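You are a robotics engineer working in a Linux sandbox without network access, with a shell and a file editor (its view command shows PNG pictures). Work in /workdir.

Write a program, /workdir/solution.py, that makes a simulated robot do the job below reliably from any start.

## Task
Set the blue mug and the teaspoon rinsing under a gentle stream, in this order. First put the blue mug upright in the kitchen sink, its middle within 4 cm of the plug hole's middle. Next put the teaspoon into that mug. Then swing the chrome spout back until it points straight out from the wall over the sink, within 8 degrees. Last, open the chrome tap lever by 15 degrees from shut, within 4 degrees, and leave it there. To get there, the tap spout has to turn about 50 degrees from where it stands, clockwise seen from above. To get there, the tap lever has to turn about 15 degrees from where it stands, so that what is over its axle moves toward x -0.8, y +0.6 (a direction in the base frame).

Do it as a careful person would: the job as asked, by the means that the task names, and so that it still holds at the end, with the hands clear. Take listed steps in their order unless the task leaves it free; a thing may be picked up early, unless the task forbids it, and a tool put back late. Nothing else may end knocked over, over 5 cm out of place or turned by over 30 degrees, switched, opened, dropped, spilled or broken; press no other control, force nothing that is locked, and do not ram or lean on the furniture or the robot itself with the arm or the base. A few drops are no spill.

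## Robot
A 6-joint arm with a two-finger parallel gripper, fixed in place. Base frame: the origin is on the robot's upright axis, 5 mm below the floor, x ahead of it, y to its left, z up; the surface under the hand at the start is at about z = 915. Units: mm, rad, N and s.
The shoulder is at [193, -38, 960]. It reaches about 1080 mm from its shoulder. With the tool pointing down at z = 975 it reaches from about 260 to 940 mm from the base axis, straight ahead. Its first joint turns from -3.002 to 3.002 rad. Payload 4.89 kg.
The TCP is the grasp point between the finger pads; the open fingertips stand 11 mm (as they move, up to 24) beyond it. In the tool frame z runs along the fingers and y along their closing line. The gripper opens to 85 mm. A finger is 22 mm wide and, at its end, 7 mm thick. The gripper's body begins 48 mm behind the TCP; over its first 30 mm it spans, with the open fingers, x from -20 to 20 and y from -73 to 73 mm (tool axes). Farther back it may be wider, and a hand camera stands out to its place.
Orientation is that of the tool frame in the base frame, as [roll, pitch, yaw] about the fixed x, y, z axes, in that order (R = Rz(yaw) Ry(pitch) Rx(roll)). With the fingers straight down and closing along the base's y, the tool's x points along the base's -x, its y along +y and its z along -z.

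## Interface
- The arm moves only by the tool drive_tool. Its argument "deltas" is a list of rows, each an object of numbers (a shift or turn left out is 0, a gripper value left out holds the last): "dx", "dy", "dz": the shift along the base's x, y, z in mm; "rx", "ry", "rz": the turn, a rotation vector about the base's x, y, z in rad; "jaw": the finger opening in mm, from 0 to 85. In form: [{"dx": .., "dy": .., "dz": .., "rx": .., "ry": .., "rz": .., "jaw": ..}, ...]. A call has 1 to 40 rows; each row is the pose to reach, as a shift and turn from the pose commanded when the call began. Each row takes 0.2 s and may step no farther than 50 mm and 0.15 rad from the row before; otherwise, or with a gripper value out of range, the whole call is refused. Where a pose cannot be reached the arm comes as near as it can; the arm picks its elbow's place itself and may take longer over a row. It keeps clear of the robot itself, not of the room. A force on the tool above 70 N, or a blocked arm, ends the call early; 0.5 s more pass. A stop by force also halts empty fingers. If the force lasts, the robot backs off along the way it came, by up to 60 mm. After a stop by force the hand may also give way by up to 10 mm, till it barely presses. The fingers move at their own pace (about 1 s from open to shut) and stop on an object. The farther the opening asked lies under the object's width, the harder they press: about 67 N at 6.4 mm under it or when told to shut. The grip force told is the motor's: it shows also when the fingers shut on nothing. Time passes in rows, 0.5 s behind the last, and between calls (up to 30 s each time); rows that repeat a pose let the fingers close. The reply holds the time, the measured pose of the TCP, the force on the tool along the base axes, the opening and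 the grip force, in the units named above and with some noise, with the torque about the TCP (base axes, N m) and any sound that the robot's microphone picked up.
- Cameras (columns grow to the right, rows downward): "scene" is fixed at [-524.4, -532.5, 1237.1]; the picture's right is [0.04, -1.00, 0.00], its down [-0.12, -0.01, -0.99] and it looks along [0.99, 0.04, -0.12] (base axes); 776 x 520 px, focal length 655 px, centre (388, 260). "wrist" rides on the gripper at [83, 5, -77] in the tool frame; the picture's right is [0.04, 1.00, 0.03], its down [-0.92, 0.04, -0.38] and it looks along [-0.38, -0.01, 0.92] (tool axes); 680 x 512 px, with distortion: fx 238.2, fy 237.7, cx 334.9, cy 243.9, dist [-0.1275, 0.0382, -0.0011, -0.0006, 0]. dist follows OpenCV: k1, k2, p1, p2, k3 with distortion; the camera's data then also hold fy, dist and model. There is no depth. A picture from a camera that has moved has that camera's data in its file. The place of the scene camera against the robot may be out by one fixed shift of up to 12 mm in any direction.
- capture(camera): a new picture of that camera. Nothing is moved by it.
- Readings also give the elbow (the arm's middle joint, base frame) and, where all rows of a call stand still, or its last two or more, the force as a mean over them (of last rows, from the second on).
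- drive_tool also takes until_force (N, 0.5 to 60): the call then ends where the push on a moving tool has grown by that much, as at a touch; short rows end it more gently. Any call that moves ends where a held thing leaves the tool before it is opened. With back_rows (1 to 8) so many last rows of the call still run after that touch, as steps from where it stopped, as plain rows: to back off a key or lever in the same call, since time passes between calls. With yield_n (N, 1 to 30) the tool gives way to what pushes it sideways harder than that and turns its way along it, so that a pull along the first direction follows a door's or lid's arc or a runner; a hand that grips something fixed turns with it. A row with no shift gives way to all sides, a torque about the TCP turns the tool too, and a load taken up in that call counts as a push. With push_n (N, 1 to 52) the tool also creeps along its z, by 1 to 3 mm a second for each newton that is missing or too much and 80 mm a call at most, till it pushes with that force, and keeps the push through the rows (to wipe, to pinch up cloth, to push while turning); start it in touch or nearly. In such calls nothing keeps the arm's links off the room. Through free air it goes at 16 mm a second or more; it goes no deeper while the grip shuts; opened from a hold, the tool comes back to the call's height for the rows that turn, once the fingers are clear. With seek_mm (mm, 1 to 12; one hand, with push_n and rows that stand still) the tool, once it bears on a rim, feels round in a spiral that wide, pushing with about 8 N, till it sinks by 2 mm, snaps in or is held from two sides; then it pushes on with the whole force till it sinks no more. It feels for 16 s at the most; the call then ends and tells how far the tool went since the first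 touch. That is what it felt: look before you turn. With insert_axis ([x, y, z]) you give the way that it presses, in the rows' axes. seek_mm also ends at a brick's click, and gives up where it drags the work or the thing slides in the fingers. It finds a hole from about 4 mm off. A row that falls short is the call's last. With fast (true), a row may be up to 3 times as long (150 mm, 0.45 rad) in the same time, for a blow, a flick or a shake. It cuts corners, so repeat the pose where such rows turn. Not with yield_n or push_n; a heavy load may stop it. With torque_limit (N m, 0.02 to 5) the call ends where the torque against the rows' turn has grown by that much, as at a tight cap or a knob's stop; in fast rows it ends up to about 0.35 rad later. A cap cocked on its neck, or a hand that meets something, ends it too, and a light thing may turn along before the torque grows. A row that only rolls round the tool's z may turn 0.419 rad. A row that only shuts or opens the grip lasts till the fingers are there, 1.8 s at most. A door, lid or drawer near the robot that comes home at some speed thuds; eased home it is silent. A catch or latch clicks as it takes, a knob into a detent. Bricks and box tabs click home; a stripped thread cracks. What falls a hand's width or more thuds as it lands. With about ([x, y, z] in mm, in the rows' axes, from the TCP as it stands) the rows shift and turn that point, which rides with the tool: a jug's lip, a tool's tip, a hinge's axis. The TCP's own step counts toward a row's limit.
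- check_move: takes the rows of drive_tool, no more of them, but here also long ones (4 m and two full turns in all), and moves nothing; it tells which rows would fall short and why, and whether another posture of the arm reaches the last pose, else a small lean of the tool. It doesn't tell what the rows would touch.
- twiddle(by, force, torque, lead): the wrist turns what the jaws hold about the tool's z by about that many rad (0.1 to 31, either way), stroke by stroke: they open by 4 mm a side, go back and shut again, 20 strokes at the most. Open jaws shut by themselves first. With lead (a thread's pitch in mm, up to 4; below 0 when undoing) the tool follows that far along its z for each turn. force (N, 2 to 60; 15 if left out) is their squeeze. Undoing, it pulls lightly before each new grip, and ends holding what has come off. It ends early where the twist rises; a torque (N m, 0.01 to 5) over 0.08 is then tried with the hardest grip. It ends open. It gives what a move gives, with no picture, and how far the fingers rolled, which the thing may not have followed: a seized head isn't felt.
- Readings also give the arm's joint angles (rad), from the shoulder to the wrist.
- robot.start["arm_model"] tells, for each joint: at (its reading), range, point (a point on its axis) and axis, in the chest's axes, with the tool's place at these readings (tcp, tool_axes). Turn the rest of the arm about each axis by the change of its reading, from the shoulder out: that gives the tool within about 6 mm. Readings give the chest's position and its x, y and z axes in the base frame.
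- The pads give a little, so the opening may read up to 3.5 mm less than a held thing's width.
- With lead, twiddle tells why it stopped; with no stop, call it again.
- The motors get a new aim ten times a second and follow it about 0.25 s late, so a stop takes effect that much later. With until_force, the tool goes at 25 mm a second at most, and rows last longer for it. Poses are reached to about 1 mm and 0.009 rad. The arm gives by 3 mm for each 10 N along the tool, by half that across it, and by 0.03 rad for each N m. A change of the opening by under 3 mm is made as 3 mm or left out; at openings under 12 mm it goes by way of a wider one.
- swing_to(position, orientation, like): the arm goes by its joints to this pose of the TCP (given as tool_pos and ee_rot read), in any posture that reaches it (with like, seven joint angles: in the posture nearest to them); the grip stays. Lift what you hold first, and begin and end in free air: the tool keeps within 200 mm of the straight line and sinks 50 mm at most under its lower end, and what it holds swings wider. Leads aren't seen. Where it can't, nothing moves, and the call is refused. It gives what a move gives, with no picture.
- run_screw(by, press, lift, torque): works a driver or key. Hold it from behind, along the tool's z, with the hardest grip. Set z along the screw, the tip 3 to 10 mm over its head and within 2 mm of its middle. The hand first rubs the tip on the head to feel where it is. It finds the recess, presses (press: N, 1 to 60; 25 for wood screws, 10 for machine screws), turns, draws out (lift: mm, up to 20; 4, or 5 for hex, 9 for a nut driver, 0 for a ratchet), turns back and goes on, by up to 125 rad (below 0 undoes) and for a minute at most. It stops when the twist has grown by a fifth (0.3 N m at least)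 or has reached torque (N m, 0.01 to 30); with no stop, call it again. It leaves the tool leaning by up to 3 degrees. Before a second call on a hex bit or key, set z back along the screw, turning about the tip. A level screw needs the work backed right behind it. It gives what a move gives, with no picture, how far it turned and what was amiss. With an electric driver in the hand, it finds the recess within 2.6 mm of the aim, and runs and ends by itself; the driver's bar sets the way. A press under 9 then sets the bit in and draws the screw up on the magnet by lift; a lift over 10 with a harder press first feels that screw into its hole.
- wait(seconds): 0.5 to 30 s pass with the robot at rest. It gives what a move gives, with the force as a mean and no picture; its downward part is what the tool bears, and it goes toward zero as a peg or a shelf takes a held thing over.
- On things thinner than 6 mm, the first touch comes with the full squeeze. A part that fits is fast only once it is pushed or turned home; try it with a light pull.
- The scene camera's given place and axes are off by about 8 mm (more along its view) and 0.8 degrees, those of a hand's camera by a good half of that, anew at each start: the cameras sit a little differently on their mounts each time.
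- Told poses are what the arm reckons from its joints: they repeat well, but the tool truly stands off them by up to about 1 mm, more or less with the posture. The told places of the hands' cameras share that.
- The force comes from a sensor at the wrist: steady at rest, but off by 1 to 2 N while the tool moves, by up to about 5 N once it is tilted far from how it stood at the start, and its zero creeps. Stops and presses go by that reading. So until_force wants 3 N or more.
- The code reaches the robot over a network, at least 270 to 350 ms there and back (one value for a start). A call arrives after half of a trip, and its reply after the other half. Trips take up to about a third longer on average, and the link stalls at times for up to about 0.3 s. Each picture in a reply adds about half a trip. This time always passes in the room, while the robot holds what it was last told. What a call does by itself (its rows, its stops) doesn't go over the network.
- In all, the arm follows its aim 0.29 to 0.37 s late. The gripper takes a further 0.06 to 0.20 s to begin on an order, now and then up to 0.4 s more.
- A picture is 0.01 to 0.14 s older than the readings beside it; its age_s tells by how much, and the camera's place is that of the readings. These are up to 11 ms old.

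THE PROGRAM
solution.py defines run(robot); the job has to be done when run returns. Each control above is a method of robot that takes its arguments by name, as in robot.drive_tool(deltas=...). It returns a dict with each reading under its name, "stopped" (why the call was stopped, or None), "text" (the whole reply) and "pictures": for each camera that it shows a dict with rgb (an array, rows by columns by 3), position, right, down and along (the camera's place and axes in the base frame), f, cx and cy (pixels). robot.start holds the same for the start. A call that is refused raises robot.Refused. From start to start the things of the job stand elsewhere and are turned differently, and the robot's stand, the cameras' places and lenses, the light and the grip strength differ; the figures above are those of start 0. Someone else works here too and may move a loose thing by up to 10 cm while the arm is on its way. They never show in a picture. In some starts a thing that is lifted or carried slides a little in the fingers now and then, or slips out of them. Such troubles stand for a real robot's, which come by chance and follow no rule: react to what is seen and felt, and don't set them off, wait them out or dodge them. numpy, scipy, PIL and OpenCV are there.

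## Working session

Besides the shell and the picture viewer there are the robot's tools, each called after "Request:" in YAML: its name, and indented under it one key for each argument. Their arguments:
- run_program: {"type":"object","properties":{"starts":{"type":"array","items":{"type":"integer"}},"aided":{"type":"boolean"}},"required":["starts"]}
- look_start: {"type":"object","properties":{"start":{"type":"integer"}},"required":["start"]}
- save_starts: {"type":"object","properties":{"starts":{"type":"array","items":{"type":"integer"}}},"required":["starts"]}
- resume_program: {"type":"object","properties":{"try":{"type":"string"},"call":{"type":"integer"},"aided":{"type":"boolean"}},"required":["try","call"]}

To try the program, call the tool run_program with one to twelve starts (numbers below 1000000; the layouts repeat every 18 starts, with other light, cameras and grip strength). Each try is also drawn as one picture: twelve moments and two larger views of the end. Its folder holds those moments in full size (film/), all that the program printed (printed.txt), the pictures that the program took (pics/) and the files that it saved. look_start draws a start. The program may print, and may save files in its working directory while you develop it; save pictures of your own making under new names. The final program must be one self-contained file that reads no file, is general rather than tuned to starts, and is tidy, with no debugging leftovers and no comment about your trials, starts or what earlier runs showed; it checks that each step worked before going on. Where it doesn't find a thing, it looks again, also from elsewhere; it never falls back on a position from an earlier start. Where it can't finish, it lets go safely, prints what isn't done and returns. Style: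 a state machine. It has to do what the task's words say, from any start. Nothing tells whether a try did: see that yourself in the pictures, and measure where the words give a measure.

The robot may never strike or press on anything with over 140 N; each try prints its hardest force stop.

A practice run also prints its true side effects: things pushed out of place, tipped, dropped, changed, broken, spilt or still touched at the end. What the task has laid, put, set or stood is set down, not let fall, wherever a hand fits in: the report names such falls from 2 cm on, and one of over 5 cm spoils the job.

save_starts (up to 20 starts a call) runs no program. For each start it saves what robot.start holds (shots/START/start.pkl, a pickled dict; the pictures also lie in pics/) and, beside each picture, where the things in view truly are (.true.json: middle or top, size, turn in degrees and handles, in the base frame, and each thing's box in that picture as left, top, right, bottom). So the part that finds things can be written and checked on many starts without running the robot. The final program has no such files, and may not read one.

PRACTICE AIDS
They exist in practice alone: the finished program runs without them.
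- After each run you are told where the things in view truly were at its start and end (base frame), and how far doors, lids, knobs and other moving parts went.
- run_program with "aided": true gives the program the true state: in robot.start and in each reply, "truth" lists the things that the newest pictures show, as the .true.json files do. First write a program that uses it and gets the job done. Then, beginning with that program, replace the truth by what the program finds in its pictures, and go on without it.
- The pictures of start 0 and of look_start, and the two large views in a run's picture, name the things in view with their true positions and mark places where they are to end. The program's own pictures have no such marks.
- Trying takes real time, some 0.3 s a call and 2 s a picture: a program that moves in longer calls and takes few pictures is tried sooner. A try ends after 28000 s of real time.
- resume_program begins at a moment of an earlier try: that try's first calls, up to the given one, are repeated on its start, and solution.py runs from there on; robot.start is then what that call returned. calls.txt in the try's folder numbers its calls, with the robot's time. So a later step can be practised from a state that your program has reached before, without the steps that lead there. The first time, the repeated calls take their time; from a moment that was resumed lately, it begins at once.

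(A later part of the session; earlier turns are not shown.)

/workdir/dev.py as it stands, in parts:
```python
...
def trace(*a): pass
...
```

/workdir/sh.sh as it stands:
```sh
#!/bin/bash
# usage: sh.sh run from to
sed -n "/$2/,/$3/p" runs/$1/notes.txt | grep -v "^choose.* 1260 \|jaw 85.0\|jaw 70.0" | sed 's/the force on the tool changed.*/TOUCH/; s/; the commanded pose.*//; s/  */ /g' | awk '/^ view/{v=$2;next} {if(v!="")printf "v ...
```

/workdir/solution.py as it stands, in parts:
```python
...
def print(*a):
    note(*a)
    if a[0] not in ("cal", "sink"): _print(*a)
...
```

View /workdir/v/a.png

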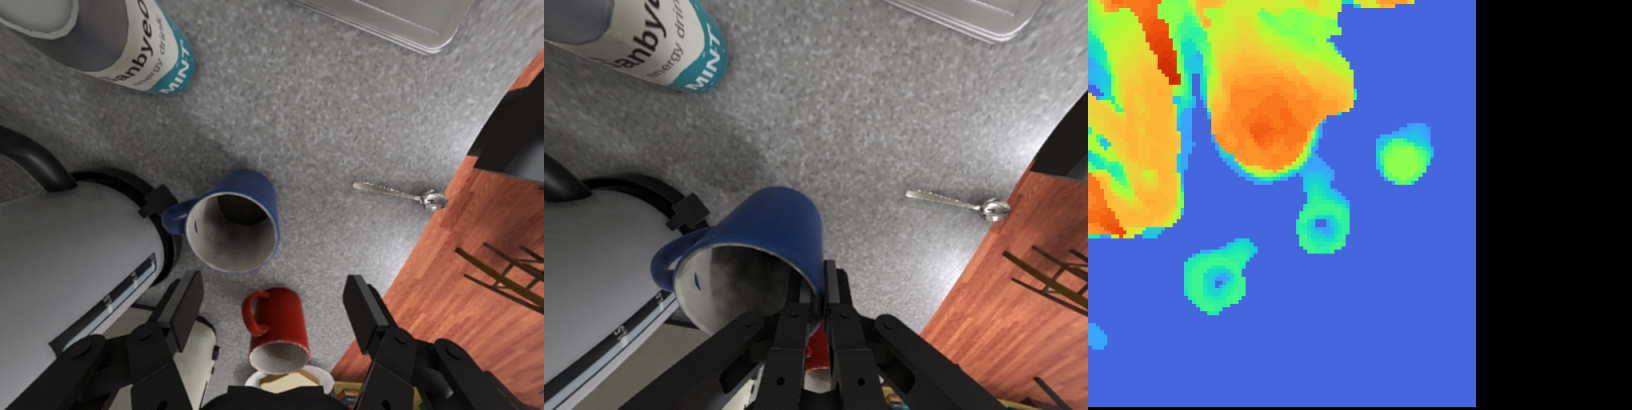

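Request:
run_program:
  starts: [181,182,185,186,188,189,191,193,194,195,196,197]
  aided: false

```text
start 181: the program ran to its end; ended at 376 s after 233 calls; force stops 0; side effects: none; picture: runs/009_start181/film.png
truly, at the start (base frame, mm): mug middle [260.0, 551.0, 958.0], turned -45.0 degrees; sink bowl inside top [649.0, 245.0, 740.0], turned -45.0 degrees; teaspoon middle [248.0, 349.0, 917.0], turned -38.0 degrees; tap spout middle [823.0, 333.0, 1183.0], turned to 50.0 degrees (shut 0.0, open 60.0); tap lever middle [858.0, 368.0, 982.0], turned to 0.0 degrees (shut 0.0, open 40.0)
truly, at the end (base frame, mm): mug middle [686.0, 255.0, 788.0], turned -42.0 degrees; sink bowl inside top [649.0, 245.0, 740.0], turned -45.0 degrees; tap spout middle [760.0, 356.0, 1183.0], turned to -0.4 degrees (shut 0.0, open 60.0); tap lever middle [855.0, 365.0, 981.0], turned to 14.6 degrees (shut 0.0, open 40.0); noodle cup middle [406.0, 486.0, 963.0], turned 77.0 degrees
truly, parts that move: tap spout turns from 0 (shut) to 60 (open) degrees: 50 at the start, -0.4 to 50.1 on the way, -0.4 at the end; tap lever turns from 0 (shut) to 40 (open) degrees: 0 at the start, 0 to 14.6 on the way, 14.6 at the end; kettle lid turns from 0 (shut) to 82 (open) degrees: -0 at the start, -0 to -0 on the way, -0 at the end; kettle switch turns from 0 (shut) to 14 (open) degrees: 0 at the start, 0 to 0 on the way, 0 at the end; toaster browning dial turns from 0 (shut) to 250 (open) degrees: 100 at the start, 100 to 100 on the way, 100 at the end; toaster lever slides from 0 (shut) to 76 (open) mm: -0 at the start, -0 to -0 on the way, -0 at the end; toaster cancel button slides from 0 (shut) to 2 (open) mm: -0 at the start, -0 to -0 on the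 way, -0 at the end
Done.

start 182: the program ran to its end; ended at 379 s after 279 calls; force stops 0; side effects: none; picture: runs/009_start182/film.png
truly, at the start (base frame, mm): mug middle [541.0, 266.0, 964.0], turned 26.0 degrees; sink bowl inside top [698.0, -131.0, 747.0], turned -84.0 degrees; teaspoon middle [584.0, 171.0, 924.0], turned 1.0 degrees; tap spout middle [889.0, -170.0, 1189.0], turned to 50.0 degrees (shut 0.0, open 60.0); tap lever middle [939.0, -164.0, 989.0], turned to 0.0 degrees (shut 0.0, open 40.0)
truly, at the end (base frame, mm): mug middle [746.0, -120.0, 794.0], turned 26.0 degrees; sink bowl inside top [698.0, -131.0, 747.0], turned -84.0 degrees; teaspoon middle [722.0, -131.0, 811.0], turned 32.0 degrees; tap spout middle [855.0, -114.0, 1189.0], turned to 0.6 degrees (shut 0.0, open 60.0); tap lever middle [934.0, -165.0, 988.0], turned to 14.3 degrees (shut 0.0, open 40.0)
truly, parts that move: tap spout turns from 0 (shut) to 60 (open) degrees: 50 at the start, 0.6 to 50 on the way, 0.6 at the end; tap lever turns from 0 (shut) to 40 (open) degrees: 0 at the start, 0 to 14.3 on the way, 14.3 at the end; kettle lid turns from 0 (shut) to 82 (open) degrees: -0 at the start, -0 to -0 on the way, -0 at the end; kettle switch turns from 0 (shut) to 14 (open) degrees: 0 at the start, 0 to 0 on the way, 0 at the end; toaster browning dial turns from 0 (shut) to 250 (open) degrees: 100 at the start, 100 to 100 on the way, 100 at the end; toaster lever slides from 0 (shut) to 76 (open) mm: -0 at the start, -0 to -0 on the way, -0 at the end; toaster cancel button slides from 0 (shut) to 2 (open) mm: -0 at the start, -0 to -0 on the way, -0 at the end
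Done.

start 185: the program ran to its end; ended at 477 s after 300 calls; force stops 0; side effects: none; picture: runs/009_start185/film.png
truly, at the start (base frame, mm): mug middle [574.0, 207.0, 949.0], turned -96.0 degrees; sink bowl inside top [640.0, -277.0, 731.0], turned -94.0 degrees; teaspoon middle [445.0, 152.0, 908.0], turned 131.0 degrees; tap spout middle [820.0, -349.0, 1173.0], turned to 50.0 degrees (shut 0.0, open 60.0); tap lever middle [870.0, -352.0, 973.0], turned to 0.0 degrees (shut 0.0, open 40.0)
truly, at the end (base frame, mm): mug middle [664.0, -295.0, 779.0], turned -109.0 degrees; sink bowl inside top [640.0, -277.0, 731.0], turned -94.0 degrees; teaspoon middle [671.0, -287.0, 796.0], turned 99.0 degrees; tap spout middle [796.0, -288.0, 1173.0], turned to 0.5 degrees (shut 0.0, open 60.0); tap lever middle [866.0, -352.0, 973.0], turned to 11.4 degrees (shut 0.0, open 40.0)
truly, parts that move: tap spout turns from 0 (shut) to 60 (open) degrees: 50 at the start, 0.5 to 51 on the way, 0.5 at the end; tap lever turns from 0 (shut) to 40 (open) degrees: 0 at the start, 0 to 11.4 on the way, 11.4 at the end; kettle switch turns from 0 (shut) to 14 (open) degrees: 0 at the start, 0 to 0 on the way, 0 at the end; kettle lid turns from 0 (shut) to 82 (open) degrees: -0 at the start, -0 to -0 on the way, -0 at the end; toaster browning dial turns from 0 (shut) to 250 (open) degrees: 100 at the start, 100 to 100 on the way, 100 at the end; toaster lever slides from 0 (shut) to 76 (open) mm: -0 at the start, -0 to -0 on the way, -0 at the end; toaster cancel button slides from 0 (shut) to 2 (open) mm: -0 at the start, -0 to -0 on the way, -0 at the end
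Not done: the lever open.

start 186: the program ran to its end; ended at 377 s after 207 calls; force stops 0; side effects: none; picture: runs/009_start186/film.png
truly, at the start (base frame, mm): mug middle [495.0, 277.0, 954.0], turned 169.0 degrees; sink bowl inside top [703.0, -262.0, 736.0], turned -90.0 degrees; teaspoon middle [677.0, 110.0, 914.0], turned -12.0 degrees; tap spout middle [888.0, -321.0, 1179.0], turned to 50.0 degrees (shut 0.0, open 60.0); tap lever middle [938.0, -321.0, 978.0], turned to 0.0 degrees (shut 0.0, open 40.0)
truly, at the end (base frame, mm): mug middle [716.0, -259.0, 784.0], turned 174.0 degrees; teaspoon middle [725.0, -263.0, 801.0], turned 27.0 degrees; tap spout middle [860.0, -262.0, 1179.0], turned to 0.5 degrees (shut 0.0, open 60.0); tap lever middle [933.0, -321.0, 978.0], turned to 15.2 degrees (shut 0.0, open 40.0)
truly, parts that move: tap spout turns from 0 (shut) to 60 (open) degrees: 50 at the start, 0.5 to 50.1 on the way, 0.5 at the end; tap lever turns from 0 (shut) to 40 (open) degrees: 0 at the start, 0 to 15.2 on the way, 15.2 at the end; kettle lid turns from 0 (shut) to 82 (open) degrees: -0 at the start, -0 to -0 on the way, -0 at the end; kettle switch turns from 0 (shut) to 14 (open) degrees: 0 at the start, 0 to 0 on the way, 0 at the end; toaster lever slides from 0 (shut) to 76 (open) mm: -0 at the start, -0 to -0 on the way, -0 at the end; toaster browning dial turns from 0 (shut) to 250 (open) degrees: 100 at the start, 100 to 100 on the way, 100 at the end; toaster cancel button slides from 0 (shut) to 2 (open) mm: -0 at the start, -0 to -0 on the way, -0 at the end
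Done.

start 188: the program ran to its end; ended at 501 s after 323 calls; force stops 0; side effects: none; picture: runs/009_start188/film.png
truly, at the start (base frame, mm): mug middle [702.0, -135.0, 954.0], turned -40.0 degrees; sink bowl inside top [381.0, -581.0, 736.0], turned -128.0 degrees; teaspoon middle [477.0, -143.0, 913.0], turned -125.0 degrees; tap spout middle [489.0, -743.0, 1179.0], turned to 50.0 degrees (shut 0.0, open 60.0); tap lever middle [528.0, -774.0, 978.0], turned to 0.0 degrees (shut 0.0, open 40.0)
truly, at the end (base frame, mm): mug middle [419.0, -612.0, 784.0], turned -41.0 degrees; sink bowl inside top [381.0, -581.0, 736.0], turned -128.0 degrees; tap spout middle [504.0, -679.0, 1179.0], turned to 0.0 degrees (shut 0.0, open 60.0); tap lever middle [524.0, -771.0, 978.0], turned to 14.4 degrees (shut 0.0, open 40.0)
truly, parts that move: tap spout turns from 0 (shut) to 60 (open) degrees: 50 at the start, -0 to 50.4 on the way, 0 at the end; tap lever turns from 0 (shut) to 40 (open) degrees: 0 at the start, 0 to 14.4 on the way, 14.4 at the end; kettle lid turns from 0 (shut) to 82 (open) degrees: -0 at the start, -0 to -0 on the way, -0 at the end; kettle switch turns from 0 (shut) to 14 (open) degrees: 0 at the start, 0 to 0 on the way, 0 at the end; toaster browning dial turns from 0 (shut) to 250 (open) degrees: 100 at the start, 100 to 100 on the way, 100 at the end; toaster lever slides from 0 (shut) to 76 (open) mm: -0 at the start, -0 to -0 on the way, -0 at the end; toaster cancel button slides from 0 (shut) to 2 (open) mm: -0 at the start, -0 to -0 on the way, -0 at the end
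pick_spoon: stopped in row 7: the held thing left the tool; the commanded pose is now the measured one
place_spoon: stopped in row 6: the held thing left the tool; the commanded pose is now the measured one
Done.

start 189: the program ran to its end; ended at 386 s after 231 calls; force stops 0; side effects: none; picture: runs/009_start189/film.png
truly, at the start (base frame, mm): mug middle [546.0, 307.0, 951.0], turned -65.0 degrees; sink bowl inside top [677.0, -190.0, 733.0], turned -84.0 degrees; teaspoon middle [378.0, 154.0, 910.0], turned -90.0 degrees; tap spout middle [867.0, -231.0, 1176.0], turned to 50.0 degrees (shut 0.0, open 60.0); tap lever middle [917.0, -227.0, 975.0], turned to 0.0 degrees (shut 0.0, open 40.0); paperback middle [661.0, 158.0, 992.0], turned 152.0 degrees
truly, at the end (base frame, mm): mug middle [716.0, -205.0, 781.0], turned -65.0 degrees; sink bowl inside top [677.0, -190.0, 733.0], turned -84.0 degrees; teaspoon middle [709.0, -180.0, 798.0], turned -96.0 degrees; tap spout middle [834.0, -176.0, 1176.0], turned to 0.6 degrees (shut 0.0, open 60.0); tap lever middle [913.0, -227.0, 975.0], turned to 13.7 degrees (shut 0.0, open 40.0); paperback middle [661.0, 158.0, 992.0], turned 152.0 degrees
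truly, parts that move: tap spout turns from 0 (shut) to 60 (open) degrees: 50 at the start, 0.6 to 50 on the way, 0.6 at the end; tap lever turns from 0 (shut) to 40 (open) degrees: 0 at the start, 0 to 13.7 on the way, 13.7 at the end; kettle lid turns from 0 (shut) to 82 (open) degrees: -0 at the start, -0 to -0 on the way, -0 at the end; kettle switch turns from 0 (shut) to 14 (open) degrees: 0 at the start, 0 to 0 on the way, 0 at the end; toaster browning dial turns from 0 (shut) to 250 (open) degrees: 100 at the start, 100 to 100 on the way, 100 at the end; toaster lever slides from 0 (shut) to 76 (open) mm: -0 at the start, -0 to -0 on the way, -0 at the end; toaster cancel button slides from 0 (shut) to 2 (open) mm: -0 at the start, -0 to -0 on the way, -0 at the end
Done.

start 191: the program ran to its end; ended at 358 s after 231 calls; force stops 0; side effects: none; picture: runs/009_start191/film.png
truly, at the start (base frame, mm): mug middle [628.0, 301.0, 964.0], turned -56.0 degrees; sink bowl inside top [682.0, -158.0, 746.0], turned -87.0 degrees; teaspoon middle [471.0, 146.0, 923.0], turned 13.0 degrees; tap spout middle [870.0, -209.0, 1188.0], turned to 50.0 degrees (shut 0.0, open 60.0); tap lever middle [920.0, -206.0, 988.0], turned to 0.0 degrees (shut 0.0, open 40.0)
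truly, at the end (base frame, mm): mug middle [723.0, -169.0, 794.0], turned -54.0 degrees; sink bowl inside top [682.0, -158.0, 746.0], turned -87.0 degrees; teaspoon middle [705.0, -159.0, 810.0], turned 31.0 degrees; tap spout middle [839.0, -150.0, 1188.0], turned to -0.3 degrees (shut 0.0, open 60.0); tap lever middle [915.0, -206.0, 987.0], turned to 15.0 degrees (shut 0.0, open 40.0); energy drink can middle [738.0, 186.0, 977.0], turned 99.0 degrees
truly, parts that move: tap spout turns from 0 (shut) to 60 (open) degrees: 50 at the start, -0.3 to 50 on the way, -0.3 at the end; tap lever turns from 0 (shut) to 40 (open) degrees: 0 at the start, 0 to 15 on the way, 15 at the end; kettle lid turns from 0 (shut) to 82 (open) degrees: -0 at the start, -0 to -0 on the way, -0 at the end; kettle switch turns from 0 (shut) to 14 (open) degrees: 0 at the start, 0 to 0 on the way, 0 at the end; toaster browning dial turns from 0 (shut) to 250 (open) degrees: 100 at the start, 100 to 100 on the way, 100 at the end; toaster lever slides from 0 (shut) to 76 (open) mm: -0 at the start, -0 to -0 on the way, -0 at the end; toaster cancel button slides from 0 (shut) to 2 (open) mm: -0 at the start, -0 to -0 on the way, -0 at the end
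Done.

start 193: the program ran to its end; ended at 413 s after 302 calls; force stops 0; side effects: none; picture: runs/009_start193/film.png
truly, at the start (base frame, mm): mug middle [506.0, 360.0, 951.0], turned 180.0 degrees; sink bowl inside top [701.0, -193.0, 734.0], turned -84.0 degrees; teaspoon middle [458.0, 123.0, 911.0], turned -24.0 degrees; tap spout middle [891.0, -233.0, 1176.0], turned to 50.0 degrees (shut 0.0, open 60.0); tap lever middle [941.0, -228.0, 975.0], turned to 0.0 degrees (shut 0.0, open 40.0); energy drink can middle [415.0, 256.0, 965.0], turned 28.0 degrees; lid middle [594.0, 203.0, 1028.0], turned 32.0 degrees; stain powder tub middle [594.0, 203.0, 966.0], turned 32.0 degrees
truly, at the end (base frame, mm): mug middle [707.0, -187.0, 781.0], turned -165.0 degrees; teaspoon middle [729.0, -176.0, 798.0], turned -127.0 degrees; tap spout middle [857.0, -177.0, 1176.0], turned to 0.4 degrees (shut 0.0, open 60.0); tap lever middle [935.0, -229.0, 975.0], turned to 15.9 degrees (shut 0.0, open 40.0); plug middle [911.0, 24.0, 919.0], turned -87.0 degrees; lid middle [594.0, 203.0, 1028.0], turned 32.0 degrees; stain powder tub middle [594.0, 203.0, 966.0], turned 32.0 degrees; kettle switch middle [681.0, 244.0, 942.0], turned to 0.0 degrees (shut 0.0, open 14.0); kettle middle [773.0, 282.0, 1017.0], turned -82.0 degrees; second spray bottle trigger middle [842.0, -500.0, 1129.0], turned to -0.0 degrees (shut 0.0, open 20.0); kettle lid middle [770.0, 310.0, 1118.0], turned to -0.0 degrees (shut 0.0, open 82.0); spray bottle middle [874.0, -519.0, 1038.0], turned -31.0 degrees; kettle base middle [769.0, 313.0, 915.0], turned -82.0 degrees
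truly, parts that move: tap spout turns from 0 (shut) to 60 (open) degrees: 50 at the start, 0.4 to 50 on the way, 0.4 at the end; tap lever turns from 0 (shut) to 40 (open) degrees: 0 at the start, 0 to 15.9 on the way, 15.9 at the end; second spray bottle trigger turns from 0 (shut) to 20 (open) degrees: -0 at the start, -0 to -0 on the way, -0 at the end; kettle lid turns from 0 (shut) to 82 (open) degrees: -0 at the start, -0 to -0 on the way, -0 at the end; kettle switch turns from 0 (shut) to 14 (open) degrees: 0 at the start, 0 to 0 on the way, 0 at the end; toaster lever slides from 0 (shut) to 76 (open) mm: -0 at the start, -0 to -0 on the way, -0 at the end; toaster browning dial turns from 0 (shut) to 250 (open) degrees: 100 at the start, 100 to 100 on the way, 100 at the end; toaster cancel button slides from 0 (shut) to 2 (open) mm: -0 at the start, -0 to -0 on the way, -0 at the end
Done.

start 194: the program ran to its end; ended at 466 s after 275 calls; force stops 0; side effects: none; picture: runs/009_start194/film.png
truly, at the start (base frame, mm): mug middle [620.0, 134.0, 960.0], turned 14.0 degrees; sink bowl inside top [666.0, -324.0, 743.0], turned -96.0 degrees; teaspoon middle [656.0, 7.0, 920.0], turned -8.0 degrees; tap spout middle [843.0, -404.0, 1185.0], turned to 50.0 degrees (shut 0.0, open 60.0); tap lever middle [893.0, -409.0, 984.0], turned to 0.0 degrees (shut 0.0, open 40.0); lid middle [654.0, 303.0, 1056.0], turned 157.0 degrees; mug middle [537.0, 276.0, 960.0], turned -46.0 degrees; canister middle [654.0, 303.0, 980.0], turned 157.0 degrees; kettle lid middle [833.0, 162.0, 1127.0], turned to -0.0 degrees (shut 0.0, open 82.0)
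truly, at the end (base frame, mm): mug middle [714.0, -324.0, 790.0], turned 15.0 degrees; sink bowl inside top [666.0, -324.0, 743.0], turned -96.0 degrees; teaspoon middle [688.0, -330.0, 807.0], turned 19.0 degrees; tap spout middle [822.0, -342.0, 1185.0], turned to 0.7 degrees (shut 0.0, open 60.0); tap lever middle [889.0, -409.0, 984.0], turned to 12.8 degrees (shut 0.0, open 40.0); lid middle [636.0, -669.0, 1066.0], turned -41.0 degrees
truly, parts that move: tap spout turns from 0 (shut) to 60 (open) degrees: 50 at the start, 0.7 to 50.3 on the way, 0.7 at the end; tap lever turns from 0 (shut) to 40 (open) degrees: 0 at the start, 0 to 12.8 on the way, 12.8 at the end; kettle lid turns from 0 (shut) to 82 (open) degrees: -0 at the start, -0 to -0 on the way, -0 at the end; kettle switch turns from 0 (shut) to 14 (open) degrees: 0 at the start, 0 to 0 on the way, 0 at the end; toaster browning dial turns from 0 (shut) to 250 (open) degrees: 100 at the start, 100 to 100 on the way, 100 at the end; toaster lever slides from 0 (shut) to 76 (open) mm: -0 at the start, -0 to -0 on the way, -0 at the end; toaster cancel button slides from 0 (shut) to 2 (open) mm: -0 at the start, -0 to -0 on the way, -0 at the end
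Not done: the lever open.

start 195: the program ran to its end; ended at 587 s after 398 calls; force stops 0; side effects: none; picture: runs/009_start195/film.png
truly, at the start (base frame, mm): mug middle [555.0, 278.0, 948.0], turned -170.0 degrees; sink bowl inside top [651.0, -130.0, 730.0], turned -85.0 degrees; teaspoon middle [511.0, 169.0, 908.0], turned -18.0 degrees; tap spout middle [840.0, -172.0, 1173.0], turned to 50.0 degrees (shut 0.0, open 60.0); tap lever middle [890.0, -167.0, 972.0], turned to 0.0 degrees (shut 0.0, open 40.0)
truly, at the end (base frame, mm): mug middle [662.0, -129.0, 778.0], turned -171.0 degrees; sink bowl inside top [651.0, -130.0, 730.0], turned -85.0 degrees; teaspoon middle [673.0, -133.0, 795.0], turned 34.0 degrees; tap spout middle [807.0, -116.0, 1173.0], turned to 0.5 degrees (shut 0.0, open 60.0); tap lever middle [886.0, -168.0, 972.0], turned to 13.2 degrees (shut 0.0, open 40.0)
truly, parts that move: tap spout turns from 0 (shut) to 60 (open) degrees: 50 at the start, 0.4 to 50.5 on the way, 0.5 at the end; tap lever turns from 0 (shut) to 40 (open) degrees: 0 at the start, 0 to 13.2 on the way, 13.2 at the end; kettle lid turns from 0 (shut) to 82 (open) degrees: -0 at the start, -0 to -0 on the way, -0 at the end; kettle switch turns from 0 (shut) to 14 (open) degrees: 0 at the start, 0 to 0 on the way, 0 at the end; toaster lever slides from 0 (shut) to 76 (open) mm: -0 at the start, -0 to -0 on the way, -0 at the end; toaster browning dial turns from 0 (shut) to 250 (open) degrees: 100 at the start, 100 to 100 on the way, 100 at the end
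pick_mug: the mug is no longer there
pick_spoon: stopped in row 5: the held thing left the tool; the commanded pose is now the measured one
Not done: the lever open.

start 196: the program ran to its end; ended at 460 s after 300 calls; force stops 0; side effects: none; picture: runs/009_start196/film.png
truly, at the start (base frame, mm): mug middle [631.0, 273.0, 962.0], turned -87.0 degrees; sink bowl inside top [662.0, -203.0, 744.0], turned -87.0 degrees; teaspoon middle [463.0, 106.0, 921.0], turned 147.0 degrees; tap spout middle [850.0, -251.0, 1187.0], turned to 50.0 degrees (shut 0.0, open 60.0); tap lever middle [900.0, -248.0, 986.0], turned to 0.0 degrees (shut 0.0, open 40.0)
truly, at the end (base frame, mm): mug middle [688.0, -217.0, 792.0], turned -100.0 degrees; sink bowl inside top [662.0, -203.0, 744.0], turned -87.0 degrees; teaspoon middle [698.0, -219.0, 814.0], turned 108.0 degrees; tap spout middle [819.0, -194.0, 1187.0], turned to 0.1 degrees (shut 0.0, open 60.0); tap lever middle [896.0, -249.0, 986.0], turned to 12.5 degrees (shut 0.0, open 40.0)
truly, parts that move: tap spout turns from 0 (shut) to 60 (open) degrees: 50 at the start, 0.1 to 50.7 on the way, 0.1 at the end; tap lever turns from 0 (shut) to 40 (open) degrees: 0 at the start, 0 to 12.5 on the way, 12.5 at the end; kettle lid turns from 0 (shut) to 82 (open) degrees: -0 at the start, -0 to -0 on the way, -0 at the end; kettle switch turns from 0 (shut) to 14 (open) degrees: -0 at the start, -0 to -0 on the way, -0 at the end; toaster browning dial turns from 0 (shut) to 250 (open) degrees: 100 at the start, 100 to 100 on the way, 100 at the end; toaster lever slides from 0 (shut) to 76 (open) mm: -0 at the start, -0 to -0 on the way, -0 at the end; toaster cancel button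 slides from 0 (shut) to 2 (open) mm: -0 at the start, -0 to -0 on the way, -0 at the end
Not done: the lever open.

start 197: the program ran to its end; ended at 378 s after 231 calls; force stops 0; side effects: none; picture: runs/009_start197/film.png
truly, at the start (base frame, mm): mug middle [644.0, 86.0, 949.0], turned 117.0 degrees; sink bowl inside top [656.0, -299.0, 732.0], turned -93.0 degrees; teaspoon middle [492.0, 105.0, 909.0], turned 67.0 degrees; tap spout middle [837.0, -369.0, 1174.0], turned to 50.0 degrees (shut 0.0, open 60.0); tap lever middle [887.0, -372.0, 974.0], turned to 0.0 degrees (shut 0.0, open 40.0)
truly, at the end (base frame, mm): mug middle [677.0, -285.0, 779.0], turned 120.0 degrees; sink bowl inside top [656.0, -299.0, 732.0], turned -93.0 degrees; teaspoon middle [684.0, -309.0, 796.0], turned 72.0 degrees; tap spout middle [813.0, -308.0, 1174.0], turned to -0.0 degrees (shut 0.0, open 60.0); tap lever middle [882.0, -372.0, 973.0], turned to 14.4 degrees (shut 0.0, open 40.0)
truly, parts that move: tap spout turns from 0 (shut) to 60 (open) degrees: 50 at the start, -0 to 50.2 on the way, -0 at the end; tap lever turns from 0 (shut) to 40 (open) degrees: 0 at the start, 0 to 14.4 on the way, 14.4 at the end; kettle lid turns from 0 (shut) to 82 (open) degrees: -0 at the start, -0 to -0 on the way, -0 at the end; kettle switch turns from 0 (shut) to 14 (open) degrees: 0 at the start, 0 to 0 on the way, 0 at the end; toaster lever slides from 0 (shut) to 76 (open) mm: -0 at the start, -0 to -0 on the way, -0 at the end; toaster browning dial turns from 0 (shut) to 250 (open) degrees: 100 at the start, 100 to 100 on the way, 100 at the end; toaster cancel button slides from 0 (shut) to 2 (open) mm: -0 at the start, -0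 to -0 on the way, -0 at the end
Done.
```

```bash
cd /workdir; ./sh.sh 009_start185 "STATE SWING_SPOUT" "Not done" | grep -v "^STATE\|^choose" | cut -c1-150 | head -30; for s in 181 182 185 186 188 189 191 193 194 195 196 197; do echo -n "$s: "; grep "^Tap" runs/009_start$s/notes.txt | awk '{printf "%s(%s ", $NF, $(NF-1)}' | sed 's/score=//g'; sed -n '/TURN_LEVER/,$p' runs/009_start$s/notes.txt | grep "jaw 0.0" | sed -n 2p | sed 's/.*jaw//'; done
```

```text
 mv t 264.7 3 [-53.83 -46.8 390.16 0.38 -0.89 1.98] jaw 60.0 60.0 0.0 [-2.1, 1.3, 1.5] 
 mv t 273.3 12 [ 114.49 -148.06 239.96 0.11 -1.13 0.1 ] jaw 60.0 60.0 0.1 [-3.4, 1.1, 1.4] 
 mv t 275.7 3 [ 115.03 -147.12 239.86 0.12 -1.13 0.1 ] jaw 19.0 22.5 17.5 [-0.8, 3.0, 1.1] 
 mv t 298.2 3 [ 44.41 -1.16 240.06 -0.8 -0.8 -0.78] jaw 60.0 60.0 0.0 [-1.8, 1.4, 0.5] 
v49 Tap(foot=[236.74 -0.34 1.48] axle=[235. -59.5 52.5] spout=0.0 lever=0.0 score=0.39) 0.227
v52 Tap(foot=[236.74 -0.34 1.48] axle=[235.46 -59.17 52.5 ] spout=0.0 lever=0.02 score=0.25) 1.378
 mv t 331.7 3 [215.02 121.34 196.76 -0.95 -0.55 0.53] jaw 30.0 29.7 0.0 [-1.7, 1.2, 0.4] 
 mv t 341.4 11 [229.95 -65.07 139.06 0.33 -0.8 0.39] jaw 30.0 29.7 0.1 [-2.4, 0.5, 1.2] 
 mv t 343.6 3 [229.98 -65.57 138.96 0.34 -0.8 0.39] jaw 0.0 12.3 29.8 [1.7, -3.5, 2.8] 
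 mv t 347.2 13 [212.76 -65.74 135.96 0.36 -1.03 0.43] jaw 0.0 13.2 29.9 [14.0, -9.1, 7.7] 
 mv t 350.1 3 [212.66 -65.84 136.16 0.38 -1.02 0.43] jaw 30.0 30.3 0.0 [-2.3, 1.1, 1.3] 
v55 Tap(foot=[236.74 -0.34 1.48] axle=[234.49 -59.8 52.5 ] spout=0.0 lever=0.19 score=0.36) 10.981
 mv t 370.6 3 [237.49 98.91 233.46 -1.02 -0.43 -0.13] jaw 30.0 30.3 0.1 [-1.1, 1.1, -0.6] 
 mv t 381.4 12 [214.5 -66.32 137.16 0.33 -0.8 0.4 ] jaw 30.0 30.3 0.1 [-2.7, 0.5, 0.9] 
 mv t 383.4 3 [214.37 -65.93 137.16 0.32 -0.81 0.39] jaw 0.0 11.1 29.9 [-2.7, 2.7, 1.1] 
 mv t 385.6 6 [212.68 -66.14 136.46 0.35 -0.88 0.4 ] jaw 0.0 11.1 29.4 [13.7, -4.2, 5.0] 
 mv t 388.5 3 [212.68 -66.14 136.46 0.35 -0.88 0.41] jaw 30.0 30.0 0.1 [-2.1, 1.2, 1.1] 
v58 Tap(foot=[236.74 -0.34 1.48] axle=[234.56 -59.63 52.5 ] spout=0.0 lever=0.19 score=0.4) 11.137
 mv t 407.4 3 [214.43 121.2 197.26 -0.95 -0.57 0.53] jaw 30.0 30.0 0.1 [-1.6, 0.7, 0.3] 
 mv t 417.3 12 [215.33 -65.26 137.16 0.34 -0.81 0.4 ] jaw 30.0 30.0 0.0 [-2.0, 0.6, 1.7] 
 mv t 419.5 3 [215.22 -65.17 137.06 0.33 -0.81 0.4 ] jaw 0.0 11.1 29.9 [-2.6, 1.1, 1.2] 
 mv t 421.8 6 [214.15 -65.64 136.26 0.35 -0.87 0.4 ] jaw 0.0 11.1 29.6 [20.5, -5.6, 5.5] 
 mv t 424.6 3 [214.05 -65.65 136.26 0.35 -0.87 0.4 ] jaw 30.0 29.7 0.0 [-2.1, 0.7, 1.3] 
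v61 Tap(foot=[236.74 -0.34 1.48] axle=[234.14 -59.34 52.5 ] spout=0.0 lever=0.2 score=0.37) 11.291
 mv t 452.6 3 [227.67 121.1 197.16 -0.99 -0.49 0.46] jaw 30.0 30.0 0.1 [-0.9, 0.6, -0.3] 
 mv t 462.5 12 [214.3 -64.83 137.36 0.34 -0.81 0.39] jaw 30.0 30.0 0.1 [-2.2, 0.8, 1.0] 
 mv t 464.7 3 [214.37 -65.83 137.06 0.33 -0.81 0.39] jaw 0.0 11.1 29.9 [-0.7, -1.8, 0.8] 
 mv t 467.0 6 [213.18 -66.11 136.36 0.34 -0.87 0.4 ] jaw 0.0 11.1 30.4 [15.8, -7.1, 4.4] 
 mv t 469.8 3 [213.08 -66.12 136.36 0.34 -0.87 0.4 ] jaw 30.0 30.0 0.0 [-2.0, 1.2, 0.9] 
Not done: the lever open.
181: 50.204(0.49) 50.832(0.52) -0.538(0.46) 0.296(0.45) 14.182(0.51) 182: 48.946(0.47) 48.863(0.48) 0.115(0.5) 0.899(0.63) 14.604(0.68) 185: 50.281(0.46) 50.968(0.44) 0.227(0.39) 1.378(0.25) 10.981(0.36) 11.137(0.4) 11.291(0.37)  0.0 13.2 29.9 [14.0, -9.1, 7.7]  
186: 49.689(0.52) 49.936(0.52) 0.245(0.44) -0.119(0.63) 15.252(0.72) 188: 50.611(0.54) 50.866(0.53) -0.13(0.47) 0.222(0.5) 13.947(0.6) 189: 49.83(0.5) 49.59(0.51) 0.091(0.46) 0.408(0.38) 14.199(0.47) 191: 50.221(0.54) 49.934(0.55) -0.122(0.5) 0.343(0.63) 14.604(0.56) 193: 49.085(0.45) 50.038(0.47) 0.093(0.49) -0.171(0.67) 15.357(0.71) 194: 49.661(0.51) 50.063(0.5) 0.168(0.46) 0.33(0.6) 12.42(0.63) 12.678(0.58) 12.09(0.55)  0.0 11.6 36.9 [-0.2, -0.8, -0.2]  
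195: 49.495(0.53) 50.694(0.53) 1.093(0.46) -0.188(0.65) 12.487(0.69) 12.656(0.65) 12.423(0.63)  0.0 13.1 36.2 [7.5, -5.2, 4.6]  
196: 48.786(0.49) 50.794(0.47) -0.201(0.45) -0.292(0.47) 11.636(0.55) 11.984(0.57) 12.16(0.55)  0.0 13.2 33.6 [14.3, -4.4, 5.5]  
197: 48.824(0.46) 50.375(0.48) 0.276(0.49) -0.088(0.56) 14.002(0.59) 
```

```bash
cd /workdir && cat > t_a.py <<'E'
from dev import *
st,T=pickle.load(open('runs/009_start185/trace.pkl','rb'))
for t in T:
    if t[0]=='move' and 343<t[4]['time']<354: print(t[1][-1],t[4]['text'][:420].replace('\n',' | '));print()
E
python3 t_a.py; ls -la --time-style=full-iso runs/009_start*/trace.pkl | awk '{print $7,$9}'; nproc; uptime; head -5 runs/009_start185/calls.txt | cut -c1-200; cut -d' ' -f1-6 runs/009_start185/calls.txt | grep -o "capture\|drive_tool\|check_move" | sort | uniq -c
```

```text
[229.95 -65.07 139.06   0.33  -0.8    0.39] time: 343.6 | tool_pos: [865.1, -358.4, 1040.3] | ee_rot: [3.119, 0.871, -2.834] | force: [1.7, -3.5, 2.8] | mean force: [0.33, -2.07, 2.14] | torque: [0.68, 0.21, -0.17] | gripper_width: 12.3 | finger_force: 29.8 | joint angles: [-0.766, 0.738, 0.0, 1.161, 2.391, 0.819, -0.885] | elbow: [271.0, -193.0, 1274.1] | joints allow a turn about the tool's z of: [3.84, -2.094] | chest position: [0.3, 0.0, 959.7] | chest axes: [[1.0, 0.0, -0.0001],

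[209.2  -65.03 134.45   0.36  -1.03   0.44] time: 347.2 | tool_pos: [847.9, -357.4, 1037.3] | ee_rot: [-2.96, 1.084, -2.667] | force: [14.0, -9.1, 7.7] | torque: [0.69, 0.35, -0.1] | gripper_width: 13.2 | finger_force: 29.9 | joint angles: [-0.808, 0.737, 0.0, 1.349, 2.824, 0.672, -0.805] | elbow: [262.0, -201.9, 1275.0] | joints allow a turn about the tool's z of: [3.84, -2.269] | chest position: [0.5, -0.1, 959.7] | chest axes: [[1.0, 0.0, -0.0003], [0.0, 1.0, 0.0003], [0.0003, -

[212.76 -65.74 135.96   0.36  -1.03   0.43] time: 350.1 | tool_pos: [847.8, -357.5, 1037.5] | ee_rot: [-3.0, 1.084, -2.695] | force: [-2.3, 1.1, 1.3] | mean force: [-2.27, 0.68, 1.55] | torque: [-0.01, 0.02, -0.24] | gripper_width: 30.3 | finger_force: 0.0 | joint angles: [-0.812, 0.738, 0.0, 1.339, 2.796, 0.661, -0.81] | elbow: [262.0, -202.9, 1274.0] | joints allow a turn about the tool's z of: [3.84, -2.269] | chest position: [0.2, 0.1, 959.7] | chest axes: [[1.0, 0.0, 0.0], [0.0,

[163.04 -81.15 159.65   0.36  -1.03   0.44] time: 352.3 | tool_pos: [793.9, -367.6, 1058.4] | ee_rot: [-2.859, 1.087, -2.59] | force: [-2.9, 1.1, 0.9] | torque: [0.04, -0.06, -0.24] | gripper_width: 30.3 | finger_force: 0.0 | joint angles: [-0.876, 0.621, 0.0, 1.501, 2.85, 0.641, -0.878] | elbow: [224.0, -186.3, 1305.1] | joints allow a turn about the tool's z of: [3.84, -2.094] | chest position: [0.2, 0.1, 959.7] | chest axes: [[1.0, 0.0, 0.0], [0.0, 1.0, 0.0], [0.0, 0.0, 1.0]]

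12:17:26.179041920 runs/009_start181/trace.pkl
12:39:48.671090987 runs/009_start182/trace.pkl
13:24:22.607188717 runs/009_start185/trace.pkl
12:23:44.231055738 runs/009_start186/trace.pkl
12:13:04.647032361 runs/009_start188/trace.pkl
12:11:32.507028994 runs/009_start189/trace.pkl
12:22:27.667052939 runs/009_start191/trace.pkl
12:25:42.907060075 runs/009_start193/trace.pkl
13:43:08.039229851 runs/009_start194/trace.pkl
14:40:33.507355780 runs/009_start195/trace.pkl
12:50:23.747114199 runs/009_start196/trace.pkl
12:13:04.779032366 runs/009_start197/trace.pkl
2
 14:57:20 up  5:15,  0 users,  load average: 0.00, 0.00, 0.00
1 0.4 s capture
2 4.3 s check_move
3 6.9 s drive_tool
4 7.2 s capture
5 7.7 s check_move
     62 capture
    114 check_move
    124 drive_tool
```

```bash
cd /workdir && for r in runs/008* runs/009*; do echo -n "${r#runs/}: "; grep -h "^mug down\|^spoon down\|^touch\|^bottom\|^lifted\|^search" $r/notes.txt | sed 's/[][]/ /g' | awk '/^mug down/{printf "mug %.1f ", $5+35} /^spoon down/{printf "spoon %.1f ", $5} /^touch/{printf "touch %.1f ", $4} /^bottom/{printf "bot %s ",$2} /^search/{printf "s%.2f ",$2} /^lifted/{printf "%s ",$NF}'; grep -c "left the tool" $r/notes.txt; done; ./sh.sh 009_start188 "STATE FIND_SPOON" "STATE CHECK_SPOUT" | grep -v "jaw 30.0\|jaw 24\|^choose\|^touch"
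```

```text
008_start0: s0.78 s0.68 score=0.81) mug 1.8 touch 0.1 spoon -1.5 0
008_start10: s0.58 s0.61 score=0.88) mug -0.4 touch 0.1 spoon -6.5 0
008_start12: s0.79 s0.64 score=0.85) mug -0.4 touch 0.3 spoon 2.1 0
008_start3: s0.54 s0.57 score=0.92) mug 0.0 touch 0.3 spoon 57.7 touch 2.8 1
008_start4: s0.75 s0.76 score=0.94) mug -0.6 touch -0.3 touch 23.6 touch -0.6 spoon 5.3 2
008_start8: s0.91 s0.67 score=0.75) mug 0.5 touch 0.8 spoon 4.7 0
009_start181: s0.82 s0.63 score=0.62) mug -0.7 touch 0.3 spoon 3.1 bot 0.949 0
009_start182: s0.87 s0.68 score=0.85) mug 0.1 touch 0.2 spoon 1.4 bot 1.651 0
009_start185: s0.84 s0.73 score=0.59) mug 0.2 touch -0.0 spoon 2.9 bot 1.202 0
009_start186: s0.62 s0.68 score=0.84) mug 0.5 touch 0.4 spoon 7.8 bot 1.891 0
009_start188: s0.63 s0.59 score=0.83) mug 2.4 touch 0.9 touch 0.8 bot 0.251 touch 0.6 spoon 2.5 bot 1.634 4
009_start189: s0.73 s0.72 score=0.93) mug 0.2 touch 1.1 spoon 3.1 bot 1.346 0
009_start191: s0.80 s0.65 score=0.79) mug -0.4 touch 0.4 spoon 2.3 bot 1.536 0
009_start193: s0.58 s0.61 score=0.66) mug 2.7 touch -0.2 spoon 3.3 bot 1.21 0
009_start194: s0.38 s0.61 score=0.86) mug -0.4 touch 0.5 spoon 0.8 bot 1.48 0
009_start195: s0.78 s0.66 score=0.84) mug 0.1 touch 0.0 touch -0.1 spoon 0.2 bot 1.612 2
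009_start196: s0.72 s0.68 score=0.56) mug -0.4 touch 0.3 spoon 1.9 bot 1.158 0
009_start197: s0.72 s0.60 score=0.71) mug 0.4 touch 0.3 spoon 1.6 bot 1.219 0
STATE FIND_SPOON
v35 guess Spoon(middle=[-196. 402. 0.] yaw=4.76 score=0.31) Spoon(middle=[-204. 300. 0.] yaw=1.26 score=0.11) Spoon(middle=[-200. 462. 0.] yaw=1.62 score=0.07)
v37 close Spoon(middle=[-196. 402. 0.] yaw=4.76 score=0.31) Spoon(middle=[-197.91 401.74 0. ] yaw=4.77 score=0.39)
STATE PICK_SPOON
v38 Spoon(middle=[-198.47 401.01 0. ] yaw=4.76 score=0.42)
 mv t 202.7 3 [-200.35 443.19 27.25 -0.61 -0.03 1.62] jaw 0.0 8.4 54.9 [-0.6, -0.5, 0.3] 
 mv t 204.8 7 [-201.54 465.38 76.95 -0.61 -0.03 1.61] jaw 0.0 0.0 44.3 [-0.9, -0.3, 0.0] stopped in row 7: the held thing left the tool
pick_spoon: stopped in row 7: the held thing left the tool
STATE FIND_SPOON
v41 close Spoon(middle=[-196.47 423.01 0. ] yaw=4.71 score=0.33) Spoon(middle=[-196.65 423.19 0. ] yaw=4.75 score=0.31)
STATE PICK_SPOON
v42 Spoon(middle=[-199.12 425.94 0. ] yaw=4.72 score=0.35)
 mv t 235.4 3 [-199.45 468.06 27.15 -0.62 -0. 1.58] jaw 0.0 8.4 54.4 [-1.1, -0.1, 0.2] 
 mv t 237.7 7 [-199.96 490.68 77.75 -0.61 0. 1.57] jaw 0.0 8.4 55.0 [-0.7, -0.4, 0.0] 
v43 STATE PLACE_SPOON
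 mv t 240.7 24 [-133.6 408.52 146.15 -0.47 0.03 1.35] jaw 0.0 0.0 44.2 [-1.0, -0.3, -0.3] stopped in row 6: the held thing left the tool
place_spoon: stopped in row 6: the held thing left the tool
STATE CHECK_SPOON
v46 Mug(foot=[ 31.61 0.92 -170. ] radius=39.07 height=95.81 handle=6.21 score=0.47)
v47 bottom 0.251
STATE FIND_SPOON
v60 guess Spoon(middle=[-242. 422. 0.] yaw=4.4 score=0.43) Spoon(middle=[-222. 480. 0.] yaw=1.2 score=0.08) Spoon(middle=[-268. 346. 0.] yaw=1.15 score=0.07)
v62 close Spoon(middle=[-240. 422. 0.] yaw=4.4 score=0.4) Spoon(middle=[-240.83 423.4 0. ] yaw=4.42 score=0.34)
STATE PICK_SPOON
v63 Spoon(middle=[-242.57 421.53 0. ] yaw=4.4 score=0.39)
 mv t 334.6 3 [-229.75 461.95 27.45 -0.58 0.19 1.25] jaw 0.0 8.0 54.4 [-1.2, -0.1, 0.1] 
 mv t 336.9 7 [-222.63 483.99 77.95 -0.58 0.19 1.26] jaw 0.0 8.0 54.8 [-1.3, -0.6, -1.0] 
v64 STATE PLACE_SPOON
 mv t 343.6 24 [ 33.08 7.39 156.65 0.69 -0.19 1.3 ] jaw 0.0 8.0 55.4 [1.5, 1.7, 0.4] 
 mv t 345.6 5 [32.55 8.37 66.75 0.69 -0.19 1.31] jaw 0.0 8.0 55.0 [1.8, 1.4, 1.2] 
v65  mv t 353.2 37 [ 30.5 -1.57 -50.65 0.69 -0.18 1.31] jaw 0.0 8.0 54.3 [1.1, 1.3, 1.9] stopped in row 31: TOUCH
spoon down [ 0.15 -1.03 2.51 -0. 0.01 0. ]
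STATE CHECK_SPOON
v67 Mug(foot=[ 31.01 0.12 -170. ] radius=38.1 height=90.31 handle=0.0 score=0.45)
v68 bottom 1.634
STATE CHECK_SPOUT
```

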